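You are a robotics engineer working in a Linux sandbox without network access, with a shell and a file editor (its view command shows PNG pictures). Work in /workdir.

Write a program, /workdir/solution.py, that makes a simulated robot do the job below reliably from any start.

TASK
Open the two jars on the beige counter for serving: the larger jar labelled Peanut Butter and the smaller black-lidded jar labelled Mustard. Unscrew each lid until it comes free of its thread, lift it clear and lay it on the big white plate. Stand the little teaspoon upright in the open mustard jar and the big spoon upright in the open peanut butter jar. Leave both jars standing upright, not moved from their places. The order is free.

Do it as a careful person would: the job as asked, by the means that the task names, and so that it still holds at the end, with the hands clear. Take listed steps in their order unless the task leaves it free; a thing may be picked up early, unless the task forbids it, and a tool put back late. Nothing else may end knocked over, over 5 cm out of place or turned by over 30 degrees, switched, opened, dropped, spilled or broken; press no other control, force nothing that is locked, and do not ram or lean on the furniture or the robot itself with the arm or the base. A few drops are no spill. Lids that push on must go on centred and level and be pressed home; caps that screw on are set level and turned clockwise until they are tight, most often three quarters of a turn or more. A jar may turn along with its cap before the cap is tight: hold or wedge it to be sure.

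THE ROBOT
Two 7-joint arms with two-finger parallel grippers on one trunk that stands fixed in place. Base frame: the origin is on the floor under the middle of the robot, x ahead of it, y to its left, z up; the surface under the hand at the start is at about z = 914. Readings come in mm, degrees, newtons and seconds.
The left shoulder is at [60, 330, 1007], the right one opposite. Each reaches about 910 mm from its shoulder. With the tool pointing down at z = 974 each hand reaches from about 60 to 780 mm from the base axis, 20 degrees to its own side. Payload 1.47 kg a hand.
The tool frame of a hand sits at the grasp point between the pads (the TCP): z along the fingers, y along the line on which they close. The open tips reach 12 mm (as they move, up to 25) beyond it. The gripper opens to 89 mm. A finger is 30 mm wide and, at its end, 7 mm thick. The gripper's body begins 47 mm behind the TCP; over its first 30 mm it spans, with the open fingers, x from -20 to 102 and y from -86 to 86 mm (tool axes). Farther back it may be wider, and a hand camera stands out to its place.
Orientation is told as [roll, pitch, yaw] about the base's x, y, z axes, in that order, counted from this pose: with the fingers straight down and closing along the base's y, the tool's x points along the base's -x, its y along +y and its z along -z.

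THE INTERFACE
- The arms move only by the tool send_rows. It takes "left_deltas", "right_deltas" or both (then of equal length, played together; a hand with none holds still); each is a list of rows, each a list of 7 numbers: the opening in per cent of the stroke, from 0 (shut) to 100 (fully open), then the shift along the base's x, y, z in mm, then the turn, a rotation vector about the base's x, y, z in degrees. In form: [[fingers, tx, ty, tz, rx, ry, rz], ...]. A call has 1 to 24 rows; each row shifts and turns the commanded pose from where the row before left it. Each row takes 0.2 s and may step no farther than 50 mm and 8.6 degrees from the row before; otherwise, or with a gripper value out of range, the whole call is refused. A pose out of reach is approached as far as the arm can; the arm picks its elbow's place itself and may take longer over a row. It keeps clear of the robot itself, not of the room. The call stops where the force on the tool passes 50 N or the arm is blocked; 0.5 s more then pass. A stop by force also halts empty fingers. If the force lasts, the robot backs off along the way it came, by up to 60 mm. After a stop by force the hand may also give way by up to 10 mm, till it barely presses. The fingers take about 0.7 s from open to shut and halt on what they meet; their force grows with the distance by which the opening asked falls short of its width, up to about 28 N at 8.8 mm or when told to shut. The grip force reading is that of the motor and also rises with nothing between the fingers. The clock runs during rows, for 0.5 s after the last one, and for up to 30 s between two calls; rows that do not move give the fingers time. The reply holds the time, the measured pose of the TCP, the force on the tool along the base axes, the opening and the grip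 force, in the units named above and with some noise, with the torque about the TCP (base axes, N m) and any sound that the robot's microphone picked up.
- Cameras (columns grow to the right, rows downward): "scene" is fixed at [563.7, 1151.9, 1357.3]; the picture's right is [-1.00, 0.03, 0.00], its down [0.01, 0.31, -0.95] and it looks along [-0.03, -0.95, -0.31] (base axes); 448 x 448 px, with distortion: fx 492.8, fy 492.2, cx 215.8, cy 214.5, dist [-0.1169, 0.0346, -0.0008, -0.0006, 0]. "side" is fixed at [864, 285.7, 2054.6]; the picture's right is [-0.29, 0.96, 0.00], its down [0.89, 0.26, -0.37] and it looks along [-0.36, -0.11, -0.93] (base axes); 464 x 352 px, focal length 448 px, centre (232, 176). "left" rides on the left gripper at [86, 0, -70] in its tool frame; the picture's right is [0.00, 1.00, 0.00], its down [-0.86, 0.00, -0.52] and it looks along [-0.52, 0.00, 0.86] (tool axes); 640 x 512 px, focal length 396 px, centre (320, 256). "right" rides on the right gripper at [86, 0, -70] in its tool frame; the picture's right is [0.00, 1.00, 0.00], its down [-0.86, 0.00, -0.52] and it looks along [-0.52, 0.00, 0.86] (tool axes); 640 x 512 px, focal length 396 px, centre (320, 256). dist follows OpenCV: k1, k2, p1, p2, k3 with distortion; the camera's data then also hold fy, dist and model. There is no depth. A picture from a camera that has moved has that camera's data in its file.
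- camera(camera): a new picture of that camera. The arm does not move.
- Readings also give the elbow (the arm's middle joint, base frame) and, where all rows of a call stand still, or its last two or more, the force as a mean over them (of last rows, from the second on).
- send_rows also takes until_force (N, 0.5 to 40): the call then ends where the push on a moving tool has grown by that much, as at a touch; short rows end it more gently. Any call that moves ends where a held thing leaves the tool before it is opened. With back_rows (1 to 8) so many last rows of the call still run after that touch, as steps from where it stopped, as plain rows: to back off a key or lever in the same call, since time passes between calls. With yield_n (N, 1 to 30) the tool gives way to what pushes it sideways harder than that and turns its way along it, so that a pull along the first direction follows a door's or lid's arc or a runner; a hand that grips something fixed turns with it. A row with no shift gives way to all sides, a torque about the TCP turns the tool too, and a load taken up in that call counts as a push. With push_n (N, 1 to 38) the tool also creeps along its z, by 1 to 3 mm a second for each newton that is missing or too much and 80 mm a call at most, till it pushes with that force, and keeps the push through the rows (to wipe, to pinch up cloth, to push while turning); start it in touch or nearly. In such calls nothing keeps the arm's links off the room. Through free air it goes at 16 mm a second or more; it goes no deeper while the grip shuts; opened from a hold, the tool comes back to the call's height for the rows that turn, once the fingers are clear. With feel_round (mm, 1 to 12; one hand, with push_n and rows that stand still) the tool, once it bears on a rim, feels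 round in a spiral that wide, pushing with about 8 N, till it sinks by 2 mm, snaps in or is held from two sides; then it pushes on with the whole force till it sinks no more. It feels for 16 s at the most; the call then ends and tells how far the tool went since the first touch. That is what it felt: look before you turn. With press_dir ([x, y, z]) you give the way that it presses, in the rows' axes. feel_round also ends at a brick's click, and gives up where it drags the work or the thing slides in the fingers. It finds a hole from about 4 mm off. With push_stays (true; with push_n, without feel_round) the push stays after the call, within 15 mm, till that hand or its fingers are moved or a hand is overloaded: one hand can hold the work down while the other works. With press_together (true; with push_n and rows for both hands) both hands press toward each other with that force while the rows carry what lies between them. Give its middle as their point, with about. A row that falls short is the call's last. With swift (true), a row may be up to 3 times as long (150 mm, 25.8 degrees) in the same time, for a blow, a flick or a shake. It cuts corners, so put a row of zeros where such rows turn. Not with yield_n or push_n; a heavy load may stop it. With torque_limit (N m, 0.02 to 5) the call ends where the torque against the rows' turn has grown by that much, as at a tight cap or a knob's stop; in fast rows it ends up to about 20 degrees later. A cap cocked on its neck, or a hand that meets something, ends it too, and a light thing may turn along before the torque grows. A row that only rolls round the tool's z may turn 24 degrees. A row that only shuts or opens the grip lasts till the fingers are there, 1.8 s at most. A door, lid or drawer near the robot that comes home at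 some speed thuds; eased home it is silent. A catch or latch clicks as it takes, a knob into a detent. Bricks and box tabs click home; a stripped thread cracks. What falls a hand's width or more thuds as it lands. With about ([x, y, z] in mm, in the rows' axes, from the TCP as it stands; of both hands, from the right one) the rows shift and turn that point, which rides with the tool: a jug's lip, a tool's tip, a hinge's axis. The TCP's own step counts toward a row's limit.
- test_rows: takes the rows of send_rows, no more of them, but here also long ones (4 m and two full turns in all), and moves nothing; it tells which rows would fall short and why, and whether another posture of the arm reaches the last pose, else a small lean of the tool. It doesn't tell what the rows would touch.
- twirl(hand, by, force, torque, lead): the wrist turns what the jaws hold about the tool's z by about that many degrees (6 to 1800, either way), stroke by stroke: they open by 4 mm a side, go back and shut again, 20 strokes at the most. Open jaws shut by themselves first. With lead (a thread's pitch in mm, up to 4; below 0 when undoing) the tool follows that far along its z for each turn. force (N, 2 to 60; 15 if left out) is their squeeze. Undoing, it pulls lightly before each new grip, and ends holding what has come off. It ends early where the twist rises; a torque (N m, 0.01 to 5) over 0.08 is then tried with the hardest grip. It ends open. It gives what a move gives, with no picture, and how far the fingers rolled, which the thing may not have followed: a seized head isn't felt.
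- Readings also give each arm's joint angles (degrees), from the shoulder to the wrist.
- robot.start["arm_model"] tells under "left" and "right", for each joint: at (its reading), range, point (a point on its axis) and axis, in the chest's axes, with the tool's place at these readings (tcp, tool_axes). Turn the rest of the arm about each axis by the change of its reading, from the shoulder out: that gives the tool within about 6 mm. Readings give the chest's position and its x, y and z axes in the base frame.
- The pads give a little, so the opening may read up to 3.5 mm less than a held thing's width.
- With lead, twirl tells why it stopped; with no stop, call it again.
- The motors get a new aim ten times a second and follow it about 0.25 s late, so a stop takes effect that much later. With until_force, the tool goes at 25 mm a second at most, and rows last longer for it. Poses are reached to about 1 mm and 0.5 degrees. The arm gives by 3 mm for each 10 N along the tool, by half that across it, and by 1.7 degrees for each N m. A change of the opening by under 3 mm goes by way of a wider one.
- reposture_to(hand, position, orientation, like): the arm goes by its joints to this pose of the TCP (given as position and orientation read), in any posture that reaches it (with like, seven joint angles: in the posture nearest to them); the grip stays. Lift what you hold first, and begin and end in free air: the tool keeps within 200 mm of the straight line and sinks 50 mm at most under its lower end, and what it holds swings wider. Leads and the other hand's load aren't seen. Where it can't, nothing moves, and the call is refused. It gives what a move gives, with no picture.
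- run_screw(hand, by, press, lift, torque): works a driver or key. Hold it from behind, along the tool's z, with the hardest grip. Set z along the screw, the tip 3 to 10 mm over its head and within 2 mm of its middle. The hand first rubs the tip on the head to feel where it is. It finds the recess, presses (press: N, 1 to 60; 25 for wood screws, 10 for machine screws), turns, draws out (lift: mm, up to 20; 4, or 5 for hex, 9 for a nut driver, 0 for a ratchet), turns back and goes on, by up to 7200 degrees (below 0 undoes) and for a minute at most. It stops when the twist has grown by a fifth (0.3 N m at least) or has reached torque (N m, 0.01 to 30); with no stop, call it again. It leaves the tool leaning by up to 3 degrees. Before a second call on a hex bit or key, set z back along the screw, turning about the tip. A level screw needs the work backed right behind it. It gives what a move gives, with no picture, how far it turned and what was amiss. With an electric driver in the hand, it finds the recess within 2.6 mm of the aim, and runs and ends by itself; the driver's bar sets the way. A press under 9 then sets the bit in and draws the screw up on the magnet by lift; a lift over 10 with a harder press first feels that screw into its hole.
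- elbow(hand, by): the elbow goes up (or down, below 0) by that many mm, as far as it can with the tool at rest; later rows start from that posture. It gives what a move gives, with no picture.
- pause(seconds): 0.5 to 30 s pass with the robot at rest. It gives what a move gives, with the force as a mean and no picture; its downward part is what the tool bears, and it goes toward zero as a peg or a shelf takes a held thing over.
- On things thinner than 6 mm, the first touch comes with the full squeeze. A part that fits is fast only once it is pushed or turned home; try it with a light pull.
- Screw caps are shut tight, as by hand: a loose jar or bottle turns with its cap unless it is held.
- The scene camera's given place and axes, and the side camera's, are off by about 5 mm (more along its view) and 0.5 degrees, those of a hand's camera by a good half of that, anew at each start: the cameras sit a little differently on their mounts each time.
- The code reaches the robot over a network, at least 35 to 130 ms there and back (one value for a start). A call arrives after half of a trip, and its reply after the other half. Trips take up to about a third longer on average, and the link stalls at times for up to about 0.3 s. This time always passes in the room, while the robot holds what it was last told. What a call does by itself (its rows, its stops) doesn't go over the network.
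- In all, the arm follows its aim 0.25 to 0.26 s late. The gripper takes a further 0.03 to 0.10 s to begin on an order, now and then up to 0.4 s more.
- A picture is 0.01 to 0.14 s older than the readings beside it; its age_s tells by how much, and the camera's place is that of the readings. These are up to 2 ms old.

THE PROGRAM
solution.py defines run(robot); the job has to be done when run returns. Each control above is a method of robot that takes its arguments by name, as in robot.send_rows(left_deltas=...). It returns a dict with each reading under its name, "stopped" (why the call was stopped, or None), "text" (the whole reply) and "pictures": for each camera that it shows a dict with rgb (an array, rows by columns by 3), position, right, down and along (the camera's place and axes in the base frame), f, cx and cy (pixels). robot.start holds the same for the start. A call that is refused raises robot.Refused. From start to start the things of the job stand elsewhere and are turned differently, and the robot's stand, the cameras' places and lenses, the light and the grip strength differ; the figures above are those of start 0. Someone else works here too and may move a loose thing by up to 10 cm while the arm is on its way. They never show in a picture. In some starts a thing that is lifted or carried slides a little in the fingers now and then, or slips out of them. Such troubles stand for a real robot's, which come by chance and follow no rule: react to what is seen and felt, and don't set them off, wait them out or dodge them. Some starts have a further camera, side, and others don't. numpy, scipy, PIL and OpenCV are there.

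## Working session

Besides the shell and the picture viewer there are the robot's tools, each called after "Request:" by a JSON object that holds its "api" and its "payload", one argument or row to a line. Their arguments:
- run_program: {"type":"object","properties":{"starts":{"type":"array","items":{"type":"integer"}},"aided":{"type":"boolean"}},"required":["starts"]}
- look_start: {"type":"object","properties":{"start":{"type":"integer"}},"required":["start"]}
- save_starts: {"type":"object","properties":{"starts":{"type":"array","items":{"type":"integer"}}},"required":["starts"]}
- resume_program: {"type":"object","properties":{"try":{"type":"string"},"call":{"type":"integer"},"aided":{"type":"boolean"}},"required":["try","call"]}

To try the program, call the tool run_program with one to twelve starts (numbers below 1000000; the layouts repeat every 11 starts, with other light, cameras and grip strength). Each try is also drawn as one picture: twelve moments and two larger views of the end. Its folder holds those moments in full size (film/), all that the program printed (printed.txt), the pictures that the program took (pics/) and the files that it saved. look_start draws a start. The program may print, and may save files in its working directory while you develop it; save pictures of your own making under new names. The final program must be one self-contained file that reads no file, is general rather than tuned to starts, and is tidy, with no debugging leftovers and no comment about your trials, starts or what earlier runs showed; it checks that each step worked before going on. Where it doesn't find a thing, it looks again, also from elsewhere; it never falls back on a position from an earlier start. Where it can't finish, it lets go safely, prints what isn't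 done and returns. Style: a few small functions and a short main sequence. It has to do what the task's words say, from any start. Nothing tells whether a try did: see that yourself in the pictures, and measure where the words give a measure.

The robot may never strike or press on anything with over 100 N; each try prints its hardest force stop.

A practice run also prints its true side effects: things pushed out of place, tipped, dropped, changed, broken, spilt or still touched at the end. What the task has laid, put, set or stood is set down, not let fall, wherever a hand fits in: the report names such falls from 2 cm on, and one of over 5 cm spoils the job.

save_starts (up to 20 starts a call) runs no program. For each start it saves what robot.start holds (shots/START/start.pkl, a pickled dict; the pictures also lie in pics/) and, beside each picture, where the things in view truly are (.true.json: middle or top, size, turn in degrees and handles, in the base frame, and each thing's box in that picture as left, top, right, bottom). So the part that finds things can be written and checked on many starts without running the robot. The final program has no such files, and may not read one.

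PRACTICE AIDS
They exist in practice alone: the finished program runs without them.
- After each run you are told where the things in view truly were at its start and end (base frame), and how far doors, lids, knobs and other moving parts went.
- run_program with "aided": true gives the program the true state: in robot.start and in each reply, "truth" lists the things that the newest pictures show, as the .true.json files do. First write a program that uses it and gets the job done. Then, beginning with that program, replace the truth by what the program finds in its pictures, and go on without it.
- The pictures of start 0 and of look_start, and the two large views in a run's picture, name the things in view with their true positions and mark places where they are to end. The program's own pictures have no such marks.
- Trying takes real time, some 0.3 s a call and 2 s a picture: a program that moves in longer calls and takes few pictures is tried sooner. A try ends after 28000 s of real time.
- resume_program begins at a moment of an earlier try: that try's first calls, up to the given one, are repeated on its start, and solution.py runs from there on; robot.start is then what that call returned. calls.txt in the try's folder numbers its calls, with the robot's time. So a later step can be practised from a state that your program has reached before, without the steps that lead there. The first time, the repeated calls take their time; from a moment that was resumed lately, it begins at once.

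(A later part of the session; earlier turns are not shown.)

Request:
{"api": "run_program", "payload": {
  "starts": [208,103,102,104,203,206,207],
  "aided": true
}}

```text
start 208: the program ran to its end; ended at 1015 s after 510 calls; force stops 0; side effects: none; picture: runs/050_start208/film.png
truly, at the start (base frame, mm): peanut butter jar middle [486.0, 204.0, 969.0], turned -17.0 degrees; dinner plate middle [807.0, -20.0, 926.0], turned -90.0 degrees; mustard jar middle [367.0, -151.0, 957.0], turned -129.0 degrees; teaspoon middle [732.0, -381.0, 921.0], turned 168.0 degrees; spoon middle [640.0, 327.0, 923.0], turned 54.0 degrees; lid middle [367.0, -151.0, 997.0], turned -129.0 degrees; lid middle [486.0, 204.0, 1017.0], turned -17.0 degrees
truly, at the end (base frame, mm): peanut butter jar middle [485.0, 204.0, 969.0], turned -17.0 degrees; dinner plate middle [807.0, -20.0, 926.0], turned -90.0 degrees; mustard jar middle [366.0, -155.0, 957.0], turned -129.0 degrees; teaspoon middle [383.0, -179.0, 981.0], turned -66.0 degrees; spoon middle [473.0, 177.0, 1011.0], turned 66.0 degrees
anu:1 shake:1 plate:1 big s:1 black:0 orang:2 musta:2 teasp:-
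   survey 62 peanu:1 shake:1 plate:1 big s:1 black:1 orang:2 musta:2 teasp:-
   STANDS 63 mustard jar True [([383.0, -179.0, 981.0], 74)]
[721] look_into mustard jar ->  cpu 2.3 
   END 66 big spoon ref 60.0 now 58.5 centre [-33.7  -0.1  16.4] droop -2 tilt 1 z 923.0 gap 10.7 force 27.7
   STOP left stopped in row 7 (left hand): the held thing left the tool; the commanded pose is now the measured one [ 619.3  299.3 1011.3]
[743] pick_up  <left [640.0, 326.0, 0.0, 54.0] merit -4.8> hold big spoon !! Trouble('the left hand did not get through: stopped in row 7 (left hand): the held thing left the tool; the commanded pose is now the measured one')
Trouble: the left hand did not get through: stopped in row 7 (left hand): the held thing left the tool; the commanded pose is now the measured one
   survey 73 peanu:1 shake:1 big s:1 black:0 orang:2 musta:2 plate:1
   near 74 big spoon err [-10.  -10.2   0.   -0.4] was off 1
   END 75 big spoon ref 60.0 now 48.5 centre [-48.1   0.9  16.3] droop 0 tilt 14 z 923.0 gap 11.7 force 28.3
[810] pick_up <left [635.0, 327.0, 0.0, 53.0] merit -9.6> hold big spoon ->  cpu 0.6 
   END 76 big spoon ref 48.5 now 45.75 centre [-48.3   0.4  16.5] droop 0 tilt 17 z 1064.0 gap 11.7 force 28.3
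   END 77 big spoon ref 48.5 now 43.25 centre [-48.8   0.1  18.1] droop 1 tilt 85 z 1018.0 gap 11.7 force 28.3
[852] put_down left [570.0, 0.0, 0.0, 45.0] ->  cpu 0.4 z 1029.4 gap 88.7
[852] set_aside left ->  cpu 1.2 z 1029.4 gap 88.7
[852] stand_spoon  peanut butter jar left !! Trouble('the big spoon has slid in the fingers')
Trouble: the big spoon has slid in the fingers
   survey 85 peanu:1 shake:0 big s:2 black:0 orang:2 musta:1 plate:1
   END 87 big spoon ref 60.0 now 61.75 centre [-33.9   0.1  16.1] droop -0 tilt 16 z 923.0 gap 10.7 force 27.5
[934] pick_up <left [582.0, 5.0, 0.0, 42.0] merit -2.7> hold big spoon ->  cpu 0.9 
   END 88 big spoon ref 61.75 now 60.75 centre [-33.7   0.2  16.3] droop 0 tilt 19 z 1066.0 gap 10.7 force 27.8
   END 89 big spoon ref 61.75 now 59.25 centre [-33.8   0.2  15.9] droop -1 tilt 84 z 1032.0 gap 10.7 force 27.8
   FLOOR dz -0.8 stopped True [-0.6 -0.4  0.3] centre [-34.4   0.5  15.8] droop -0 tilt 84 z 1011.0 gap 10.7 force 28.0
   STANDS 90 peanut butter jar True [([473.0, 177.0, 1011.0], 82)]
[964] stand_spoon peanut butter jar left ->  cpu 2.0 z 1079.2 gap 88.7
   survey 97 peanu:1 shake:2 black:1 orang:2 musta:1 plate:1
The job is done.

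start 103: the simulator could not run this start; take another

start 102: the program ran to its end; ended at 681 s after 339 calls; force stops 0; side effects: none; picture: runs/050_start102/film.png
truly, at the start (base frame, mm): peanut butter jar middle [547.0, 302.0, 969.0], turned -29.0 degrees; dinner plate middle [797.0, 179.0, 926.0], turned 81.0 degrees; mustard jar middle [642.0, -176.0, 957.0], turned -12.0 degrees; teaspoon middle [419.0, -318.0, 921.0], turned 35.0 degrees; spoon middle [517.0, 549.0, 923.0], turned 10.0 degrees; lid middle [547.0, 302.0, 1017.0], turned -29.0 degrees; lid middle [642.0, -176.0, 997.0], turned -12.0 degrees
truly, at the end (base frame, mm): peanut butter jar middle [548.0, 302.0, 969.0], turned -29.0 degrees; dinner plate middle [797.0, 179.0, 926.0], turned 81.0 degrees; mustard jar middle [643.0, -175.0, 957.0], turned -15.0 degrees; teaspoon middle [642.0, -164.0, 985.0], turned -47.0 degrees; spoon middle [548.0, 317.0, 1000.0], turned -89.0 degrees
truly, parts that move: utensil drawer slides from 0 (shut) to 380 (open) mm: 0 at the start, 0 to 0 on the way, 0 at the end
6.0, 150.0] ->  cpu 0.3 z 1032.0 gap 86.4
[297] slide_spoon teaspoon <left [505.0, -135.0, 0.0, 35.0] merit -9.0> ->  cpu 1.0 
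   END 17 teaspoon ref 35.0 now 38.0 centre [-33.1   0.6  18.4] droop 0 tilt 0 z 921.0 gap 9.2 force 5.5
[320] pick_up <right [504.0, -139.0, 0.0, 35.0] merit -10.3> hold teaspoon ->  cpu 0.7 
[322] stand_spoon  mustard jar right !! Trouble('the right arm was stopped: stopped (right hand): the held thing left the tool; the commanded pose is now the measured one')
Trouble: the right arm was stopped: stopped (right hand): the held thing left the tool; the commanded pose is now the measured one
   survey 24 musta:2 teasp:2 big s:1 shake:1 black:0 plate:1 orang:2 peanu:0
   END 26 teaspoon ref 35.0 now 37.75 centre [-32.5   0.3  18.1] droop 0 tilt 18 z 921.0 gap 8.9 force 7.5
[410] pick_up <right [483.0, -146.0, 0.0, 30.0] merit -13.8> hold teaspoon ->  cpu 1.0 
   END 27 teaspoon ref 37.75 now 36.5 centre [-33.3   2.5  18.4] droop -2 tilt 48 z 1067.0 gap 7.9 force 4.4
   STOP right stopped in row 18 (right hand): the held thing left the tool; the commanded pose is now the measured one [ 641.3 -189.2 1055.2]
   JAR must [ 643. -175.  957.  -15.    0.] right rows 22 [  0.    7.8 -58.5  -0.4   0.   -0. ] gap 7.0 0.0 M [0.01 0.   0.01] F [ 0.5 -0.5  0.3] | other gap 88.8 0.1 M [-0.01 -0.02  0.  ] F [0.  1.  0.6]
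[444] stand_spoon  mustard jar right !! Trouble('the right hand met something on its way')
Trouble: the right hand met something on its way
   survey 34 musta:1 teasp:- big s:1 shake:1 black:0 plate:1 orang:2 peanu:1
   survey 42 musta:1 teasp:- big s:1 shake:1 black:1 plate:1 orang:2 peanu:1
   STANDS 43 mustard jar True [([642.0, -164.0, 985.0], 103)]
[572] look_into mustard jar ->  cpu 1.9 
   END 46 big spoon ref 60.0 now 64.5 centre [-32.8   0.1  16.2] droop -2 tilt 1 z 923.0 gap 10.9 force 27.9
[595] pick_up <left [517.0, 550.0, 0.0, 10.0] merit -5.2> hold big spoon ->  cpu 0.8 
   END 47 big spoon ref 64.5 now 62.0 centre [-32.2  -0.   18.1] droop 0 tilt 11 z 1065.0 gap 10.9 force 27.9
   END 48 big spoon ref 64.5 now 65.75 centre [-26.8   0.1  20.2] droop 4 tilt 86 z 1039.0 gap 10.5 force 27.5
   FLOOR dz -6.3 stopped True [ 0.1 -2.2  0.2] centre [-27.2   0.5  19.8] droop 4 tilt 85 z 1012.0 gap 10.5 force 28.2
   STANDS 49 peanut butter jar True [([548.0, 317.0, 1000.0], 62)]
[634] stand_spoon peanut butter jar left ->  cpu 2.5 z 1078.1 gap 88.7
   survey 56 musta:1 shake:1 black:2 plate:1 orang:2 peanu:0
The job is done.

start 104: the program ran to its end; ended at 1025 s after 534 calls; force stops 0; side effects: none; picture: runs/050_start104/film.png
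truly, at the start (base frame, mm): peanut butter jar middle [531.0, 279.0, 969.0], turned 26.0 degrees; dinner plate middle [629.0, 58.0, 926.0], turned 178.0 degrees; mustard jar middle [455.0, -295.0, 957.0], turned -136.0 degrees; teaspoon middle [618.0, -211.0, 921.0], turned 37.0 degrees; spoon middle [772.0, 266.0, 923.0], turned -168.0 degrees; lid middle [531.0, 279.0, 1017.0], turned 26.0 degrees; lid middle [455.0, -295.0, 997.0], turned -136.0 degrees
truly, at the end (base frame, mm): peanut butter jar middle [532.0, 278.0, 969.0], turned 26.0 degrees; dinner plate middle [629.0, 58.0, 926.0], turned 178.0 degrees; mustard jar middle [456.0, -297.0, 957.0], turned -138.0 degrees; teaspoon middle [457.0, -312.0, 986.0], turned 124.0 degrees; spoon middle [536.0, 293.0, 1000.0], turned -107.0 degrees
 droop -8 tilt 98 z 1068.0 gap 3.0 force 11.1
[750] stand_spoon  mustard jar right !! Trouble('the teaspoon has slid in the fingers')
Trouble: the teaspoon has slid in the fingers
   survey 73 orang:1 teasp:1 musta:1 peanu:1 plate:1 shake:2 big s:1 black:1
[820] slide_spoon teaspoon <right [514.0, -457.0, 0.0, 138.0] merit -20.9> ->  cpu 0.5 
   END 76 teaspoon ref 35.0 now 36.75 centre [-34.2   0.2  18.1] droop -0 tilt 6 z 921.0 gap 8.9 force 18.6
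[843] pick_up <right [515.0, -456.0, 0.0, 137.0] merit -1.9> hold teaspoon ->  cpu 0.6 
   to jar <right [285, 1.0] merit -8.5> [ 27. -18. -13. 118. -37.  81.  96.] [ 40.   9.  11. 119. -61. 113. 136.]
   END 77 teaspoon ref 36.75 now 35.75 centre [-33.9   0.6  18.2] droop -0 tilt 34 z 1067.0 gap 8.9 force 18.2
   END 78 teaspoon ref 36.75 now 36.75 centre [-34.3   0.4  18.1] droop -1 tilt 82 z 1008.0 gap 8.9 force 18.9
   FLOOR dz -1.5 stopped True [-0.5  1.2  0. ] centre [-33.9   2.4  18.1] droop -3 tilt 83 z 987.0 gap 7.6 force 15.5
   STANDS 79 mustard jar True [([457.0, -312.0, 986.0], 80)]
[873] stand_spoon mustard jar right ->  cpu 1.5 z 1056.6 gap 88.9
   folded left [-27. -34.  19. 124.  16.  59. -11.] [-16. -33.  19. 131.  11.  50.  -2.] off [-8. -2.  6. -0.  6.  1. -4.]
   folded left [-38. -35.  19. 117.  21.  69. -19.] [-16. -33.  19. 131.  11.  50.  -2.] off [-8. -2.  6. -0.  6.  1. -4.]
   folded left [-60. -38.  18. 103.  32.  88. -37.] [-16. -33.  19. 131.  11.  50.  -2.] off [-8. -2.  6. -0.  6.  1. -4.]
[896] pick_up <left [772.0, 267.0, 0.0, 192.0] merit -12.8><left [690, 360, 0.0, 237.0] merit -9.3> hold big spoon ->  cpu 0.6 
[907] put_down left [690.0, 360.0, 0.0, 237.0] ->  cpu 0.4 z 1032.5 gap 88.3
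[907] shift_spoon peanut butter jar ->  cpu 1.9 
   END 85 big spoon ref 60.0 now 59.25 centre [-32.6  -0.1  16.2] droop -2 tilt 1 z 923.0 gap 10.8 force 28.6
[930] pick_up <left [690.0, 361.0, 0.0, 237.0] merit -2.3> hold big spoon ->  cpu 0.6 
   END 86 big spoon ref 59.25 now 62.75 centre [-32.   -0.2  19.9] droop 5 tilt 13 z 1063.0 gap 10.8 force 27.7
   END 87 big spoon ref 59.25 now 61.5 centre [-31.8   0.3  18.9] droop 2 tilt 85 z 1034.0 gap 10.8 force 28.2
   FLOOR dz -2.2 stopped True [-0.6 -2.2  1.3] centre [-31.5  -0.1  19.1] droop 4 tilt 85 z 1012.0 gap 10.8 force 28.1
   STANDS 88 peanut butter jar True [([536.0, 293.0, 1000.0], 62)]
[968] stand_spoon peanut butter jar left ->  cpu 2.0 z 1078.6 gap 88.7
   survey 95 orang:1 musta:1 peanu:1 plate:1 shake:2 black:1
The job is done.

start 203: the program ran to its end; ended at 671 s after 352 calls; force stops 0; side effects: none; picture: runs/050_start203/film.png
truly, at the start (base frame, mm): peanut butter jar middle [531.0, 279.0, 969.0], turned 26.0 degrees; dinner plate middle [629.0, 58.0, 926.0], turned 178.0 degrees; mustard jar middle [455.0, -295.0, 957.0], turned -136.0 degrees; teaspoon middle [618.0, -211.0, 921.0], turned 37.0 degrees; spoon middle [772.0, 266.0, 923.0], turned -168.0 degrees; lid middle [455.0, -295.0, 997.0], turned -136.0 degrees; lid middle [531.0, 279.0, 1017.0], turned 26.0 degrees
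truly, at the end (base frame, mm): peanut butter jar middle [531.0, 279.0, 969.0], turned 26.0 degrees; dinner plate middle [629.0, 58.0, 926.0], turned 178.0 degrees; mustard jar middle [455.0, -294.0, 957.0], turned -137.0 degrees; teaspoon middle [455.0, -303.0, 982.0], turned 120.0 degrees; spoon middle [539.0, 307.0, 1012.0], turned -108.0 degrees
truly, parts that move: utensil drawer slides from 0 (shut) to 380 (open) mm: 0 at the start, 0 to 0 on the way, 0 at the end
e')
Trouble: the right hand did not get through: stopped in row 7 (right hand): the held thing left the tool; the commanded pose is now the measured one
   survey 23 peanu:2 teasp:3 musta:1 orang:2 black:3 big s:1 shake:5 plate:3
   END 25 teaspoon ref 35.0 now 34.75 centre [-36.3   2.7  17.9] droop -3 tilt 24 z 922.0 gap 8.7 force 17.6
[386] pick_up <right [619.0, -218.0, 0.0, 37.0] merit -11.4> hold teaspoon ->  cpu 0.9 
   END 26 teaspoon ref 34.75 now 18.75 centre [-35.6   3.3  18.5] droop -2 tilt 97 z 1066.0 gap 2.8 force 11.1
[396] stand_spoon  mustard jar right !! Trouble('the teaspoon has slid in the fingers')
Trouble: the teaspoon has slid in the fingers
   survey 33 peanu:2 teasp:2 musta:2 orang:2 black:2 big s:1 shake:5 plate:3
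[474] slide_spoon teaspoon <right [548.0, -439.0, 0.0, 129.0] merit -18.9> ->  cpu 0.6 
   END 36 teaspoon ref 35.0 now 30.75 centre [-36.   -0.6  18.2] droop -0 tilt 6 z 921.0 gap 9.1 force 8.6
[496] pick_up <right [550.0, -435.0, 0.0, 128.0] merit -2.1> hold teaspoon ->  cpu 0.8 
   END 37 teaspoon ref 30.75 now 34.5 centre [-36.3   0.2  20. ] droop 1 tilt 36 z 1064.0 gap 9.1 force 7.9
   END 38 teaspoon ref 30.75 now 35.25 centre [-36.1   1.   20.4] droop 1 tilt 84 z 1006.0 gap 9.1 force 7.6
   FLOOR dz -6.8 stopped True [ 0.7 -0.1  0.8] centre [-34.6   2.3  11.1] droop -13 tilt 74 z 982.0 gap 7.4 force 5.1
   STANDS 39 mustard jar True [([455.0, -303.0, 982.0], 74)]
[527] stand_spoon mustard jar right ->  cpu 1.8 z 1056.0 gap 88.6
[549] pick_up <left [773.0, 265.0, 0.0, 192.0] merit -11.6><left [690, 300, 0.0, 237.0] merit -8.0> hold big spoon ->  cpu 0.5 
[561] put_down left [690.0, 300.0, 0.0, 237.0] ->  cpu 0.6 z 1032.5 gap 89.0
[561] shift_spoon peanut butter jar ->  cpu 2.2 
   END 45 big spoon ref 60.0 now 57.0 centre [-34.5   0.1  16.1] droop -2 tilt 1 z 923.0 gap 10.7 force 27.9
[582] pick_up <left [690.0, 299.0, 0.0, 237.0] merit -2.0> hold big spoon ->  cpu 0.8 
   END 46 big spoon ref 57.0 now 60.0 centre [-34.   -0.5  18.1] droop 0 tilt 11 z 1064.0 gap 10.7 force 28.4
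   END 47 big spoon ref 57.0 now 59.25 centre [-34.1   0.2  18.8] droop 2 tilt 84 z 1031.0 gap 10.7 force 27.6
   FLOOR dz -0.4 stopped True [-0.1 -0.2  0.6] centre [-33.4  -0.4  18.2] droop 1 tilt 84 z 1012.0 gap 10.7 force 28.1
   STANDS 48 peanut butter jar True [([539.0, 307.0, 1012.0], 84)]
[618] stand_spoon peanut butter jar left ->  cpu 2.4 z 1079.9 gap 88.9
   survey 55 peanu:2 musta:2 orang:2 black:3 shake:4 plate:1
The job is done.

start 206: the program ran to its end; ended at 481 s after 259 calls; force stops 0; side effects: none; picture: runs/050_start206/film.png
truly, at the start (base frame, mm): peanut butter jar middle [601.0, -205.0, 969.0], turned -135.0 degrees; dinner plate middle [681.0, 91.0, 926.0], turned 8.0 degrees; mustard jar middle [473.0, -172.0, 957.0], turned -168.0 degrees; teaspoon middle [446.0, -499.0, 921.0], turned 150.0 degrees; spoon middle [611.0, 340.0, 923.0], turned -24.0 degrees; lid middle [473.0, -172.0, 997.0], turned -168.0 degrees; lid middle [601.0, -205.0, 1017.0], turned -135.0 degrees
truly, at the end (base frame, mm): peanut butter jar middle [599.0, -206.0, 969.0], turned -135.0 degrees; dinner plate middle [683.0, 90.0, 926.0], turned 8.0 degrees; mustard jar middle [473.0, -174.0, 957.0], turned -168.0 degrees; teaspoon middle [481.0, -188.0, 987.0], turned 122.0 degrees; spoon middle [599.0, -178.0, 1011.0], turned -88.0 degrees
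0 27.6 M [ 0.04  0.   -0.02] F [ 0.1  0.4 -0.8] | other gap 59.2 28.0 M [-0.02 -0.01 -0.01] F [ 1.2 -0.3 -3. ]
   JAR must [ 473. -174.  957. -168.    0.] left rows 2 [ 0.  0. -5.  0.  0.  0.] gap 59.2 28.3 M [ 0.05 -0.08  0.05] F [0.1 0.2 0.1] | other gap 50.0 27.6 M [-0.01  0.   -0.03] F [-0.8  0.2  0.1]
[169] put_down right [716.0, 62.0, 6.0, 60.0] ->  cpu 0.4 z 1038.5 gap 88.7
[169] plan_unscrewing peanut butter jar -> <right [75, 60] merit -24.4><left [260, 16] merit -11.7> cpu 6.6 
   JAR pean [ 599. -206.  969. -135.    0.] right rows 22 [ 0.9 -0.2  0.7  0.   0.  60. ] gap 72.9 27.6 M [-0.05  0.05 -0.09] F [ 4.2 -1.8  1.5] | other gap 77.3 27.6 M [-0.06 -0.11  0.09] F [-3.8  0.8  0.2]
[287] put_down right [653.0, 106.0, 6.0, 0.0] ->  cpu 0.3 z 1033.5 gap 87.3
   END 16 teaspoon ref 35.0 now 37.5 centre [-32.9   0.4  18.2] droop 0 tilt 1 z 921.0 gap 8.5 force 4.7
[308] pick_up <right [445.0, -498.0, 0.0, 151.0] merit -1.2> hold teaspoon ->  cpu 0.7 
   END 17 teaspoon ref 37.5 now 36.5 centre [-32.8   1.   18.2] droop -2 tilt 33 z 1068.0 gap 8.5 force 4.8
   END 18 teaspoon ref 37.5 now 37.25 centre [-33.2   0.8  18.4] droop -0 tilt 82 z 1009.0 gap 8.5 force 5.6
   FLOOR dz -2.8 stopped True [-1.  0.  0.] centre [-32.7   1.   17.8] droop -3 tilt 82 z 987.0 gap 8.5 force 4.6
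   STANDS 19 mustard jar True [([481.0, -188.0, 987.0], 82)]
[338] stand_spoon mustard jar right ->  cpu 1.8 z 1056.3 gap 88.9
[362] pick_up <left [612.0, 342.0, 0.0, 336.0] merit -14.9><left [450, 120, 0.0, 291.0] merit -13.8> hold big spoon ->  cpu 0.5 
[372] put_down left [450.0, 120.0, 0.0, 291.0] ->  cpu 0.5 z 1029.1 gap 88.8
[372] shift_spoon peanut butter jar ->  cpu 2.4 
   near 24 big spoon err [  0.8  -4.    0.  360.2] was off 1
   END 25 big spoon ref 60.0 now 63.25 centre [-30.6   1.1  16.1] droop -2 tilt 0 z 923.0 gap 11.1 force 28.2
[395] pick_up <right [450.0, 120.0, 0.0, 289.0] merit -1.6> hold big spoon ->  cpu 0.9 
   END 26 big spoon ref 63.25 now 63.25 centre [-30.6   1.   17.1] droop 0 tilt 9 z 1066.0 gap 11.1 force 27.5
   END 27 big spoon ref 63.25 now 64.0 centre [-30.7  -0.   16.7] droop -1 tilt 82 z 1036.0 gap 11.1 force 28.2
   FLOOR dz -4.2 stopped True [0.6 0.4 0.2] centre [-30.8   0.1  16.7] droop -1 tilt 82 z 1011.0 gap 11.1 force 28.0
   STANDS 28 peanut butter jar True [([599.0, -178.0, 1011.0], 82)]
[426] stand_spoon peanut butter jar right ->  cpu 1.9 z 1079.3 gap 88.3
   survey 35 musta:2 shake:1 orang:2 plate:1 black:2 peanu:1
The job is done.

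start 207: the program ran to its end; ended at 2173 s after 1141 calls; force stops 0; side effects: none; picture: runs/050_start207/film.png
truly, at the start (base frame, mm): peanut butter jar middle [377.0, 4.0, 969.0], turned 139.0 degrees; dinner plate middle [822.0, 30.0, 926.0], turned -90.0 degrees; mustard jar middle [585.0, -318.0, 957.0], turned 150.0 degrees; teaspoon middle [685.0, -426.0, 921.0], turned 16.0 degrees; spoon middle [522.0, 292.0, 923.0], turned -129.0 degrees; lid middle [377.0, 4.0, 1017.0], turned 139.0 degrees
truly, at the end (base frame, mm): peanut butter jar middle [377.0, 5.0, 969.0], turned 140.0 degrees; dinner plate middle [822.0, 29.0, 926.0], turned -90.0 degrees; mustard jar middle [586.0, -319.0, 957.0], turned 150.0 degrees; teaspoon middle [576.0, -6.0, 922.0], turned -45.0 degrees; spoon middle [404.0, 12.0, 1011.0], turned -166.0 degrees
 6.7   0.  360.6] was off 1
   END 189 teaspoon ref 35.0 now 22.0 centre [-45.4   0.1  17.2] droop 3 tilt 176 z 922.0 gap 9.0 force 18.8
[1848] pick_up <right [576.0, -6.0, 0.0, 314.0] merit -1.9> hold teaspoon ->  cpu 0.7 
   END 190 teaspoon ref 22.0 now 21.75 centre [-38.7   0.1  47.9] droop 22 tilt 125 z 1040.0 gap 9.3 force 7.8
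   END 191 teaspoon ref 22.0 now 16.25 centre [-37.8  -0.5  47.4] droop 21 tilt 76 z 1000.0 gap 9.3 force 7.5
   near 192 teaspoon err [ -6.6   7.    0.  359.9] was off 14
[1887] put_down right [570.0, 0.0, 0.0, 315.0] ->  cpu 0.5 z 1029.0 gap 88.5
[1887] set_aside right ->  cpu 1.6 z 1029.0 gap 88.5
[1887] stand_spoon  mustard jar right !! Trouble('the teaspoon has slid in the fingers')
Trouble: the teaspoon has slid in the fingers
   survey 199 peanu:1 teasp:2 shake:1 plate:2 musta:2 black:2 orang:2
   near 200 teaspoon err [ -7.    6.8   0.  360.6] was off 2
   END 201 teaspoon ref 35.0 now 22.5 centre [-44.6   0.1  17.3] droop 3 tilt 176 z 922.0 gap 8.7 force 19.2
[1958] pick_up <right [581.0, -8.0, 0.0, 314.0] merit -1.9> hold teaspoon ->  cpu 0.9 
   END 202 teaspoon ref 22.5 now 8.25 centre [-43.8  -0.1  19.7] droop 7 tilt 142 z 1060.0 gap 8.7 force 19.0
   near 203 teaspoon err [ -6.2   6.6   0.  359.6] was off 10
[1978] put_down right [570.0, 0.0, 0.0, 315.0] ->  cpu 0.5 z 1029.8 gap 88.8
[1978] set_aside right ->  cpu 1.7 z 1029.8 gap 88.8
[1978] stand_spoon  mustard jar right !! Trouble('the teaspoon has slid in the fingers')
Trouble: the teaspoon has slid in the fingers
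   survey 210 peanu:1 teasp:2 shake:1 plate:2 musta:2 black:2 orang:2
   near 211 teaspoon err [ -6.6   6.7   0.  360.2] was off 2
   END 212 teaspoon ref 35.0 now 22.25 centre [-43.9  -0.2  17.2] droop 3 tilt 176 z 922.0 gap 8.8 force 18.6
[2050] pick_up <right [578.0, -5.0, 0.0, 313.0] merit -1.8> hold teaspoon ->  cpu 0.9 
   END 213 teaspoon ref 22.25 now 11.25 centre [-42.2  -0.1  25.2] droop 12 tilt 136 z 1057.0 gap 8.8 force 19.3
   near 214 teaspoon err [ -6.8   6.8   0.  360.1] was off 8
[2072] put_down right [570.0, 0.0, 0.0, 315.0] ->  cpu 0.5 z 1029.5 gap 88.9
[2072] set_aside right ->  cpu 1.2 z 1029.5 gap 88.9
[2072] stand_spoon  mustard jar right !! Trouble('the teaspoon has slid in the fingers')
Trouble: the teaspoon has slid in the fingers
   survey 221 peanu:1 teasp:2 shake:1 plate:2 musta:1 black:2 orang:2
   survey 227 peanu:2 teasp:2 shake:1 plate:2 musta:1 black:2 orang:2
Not done: the teaspoon does not stand in the mustard jar
```

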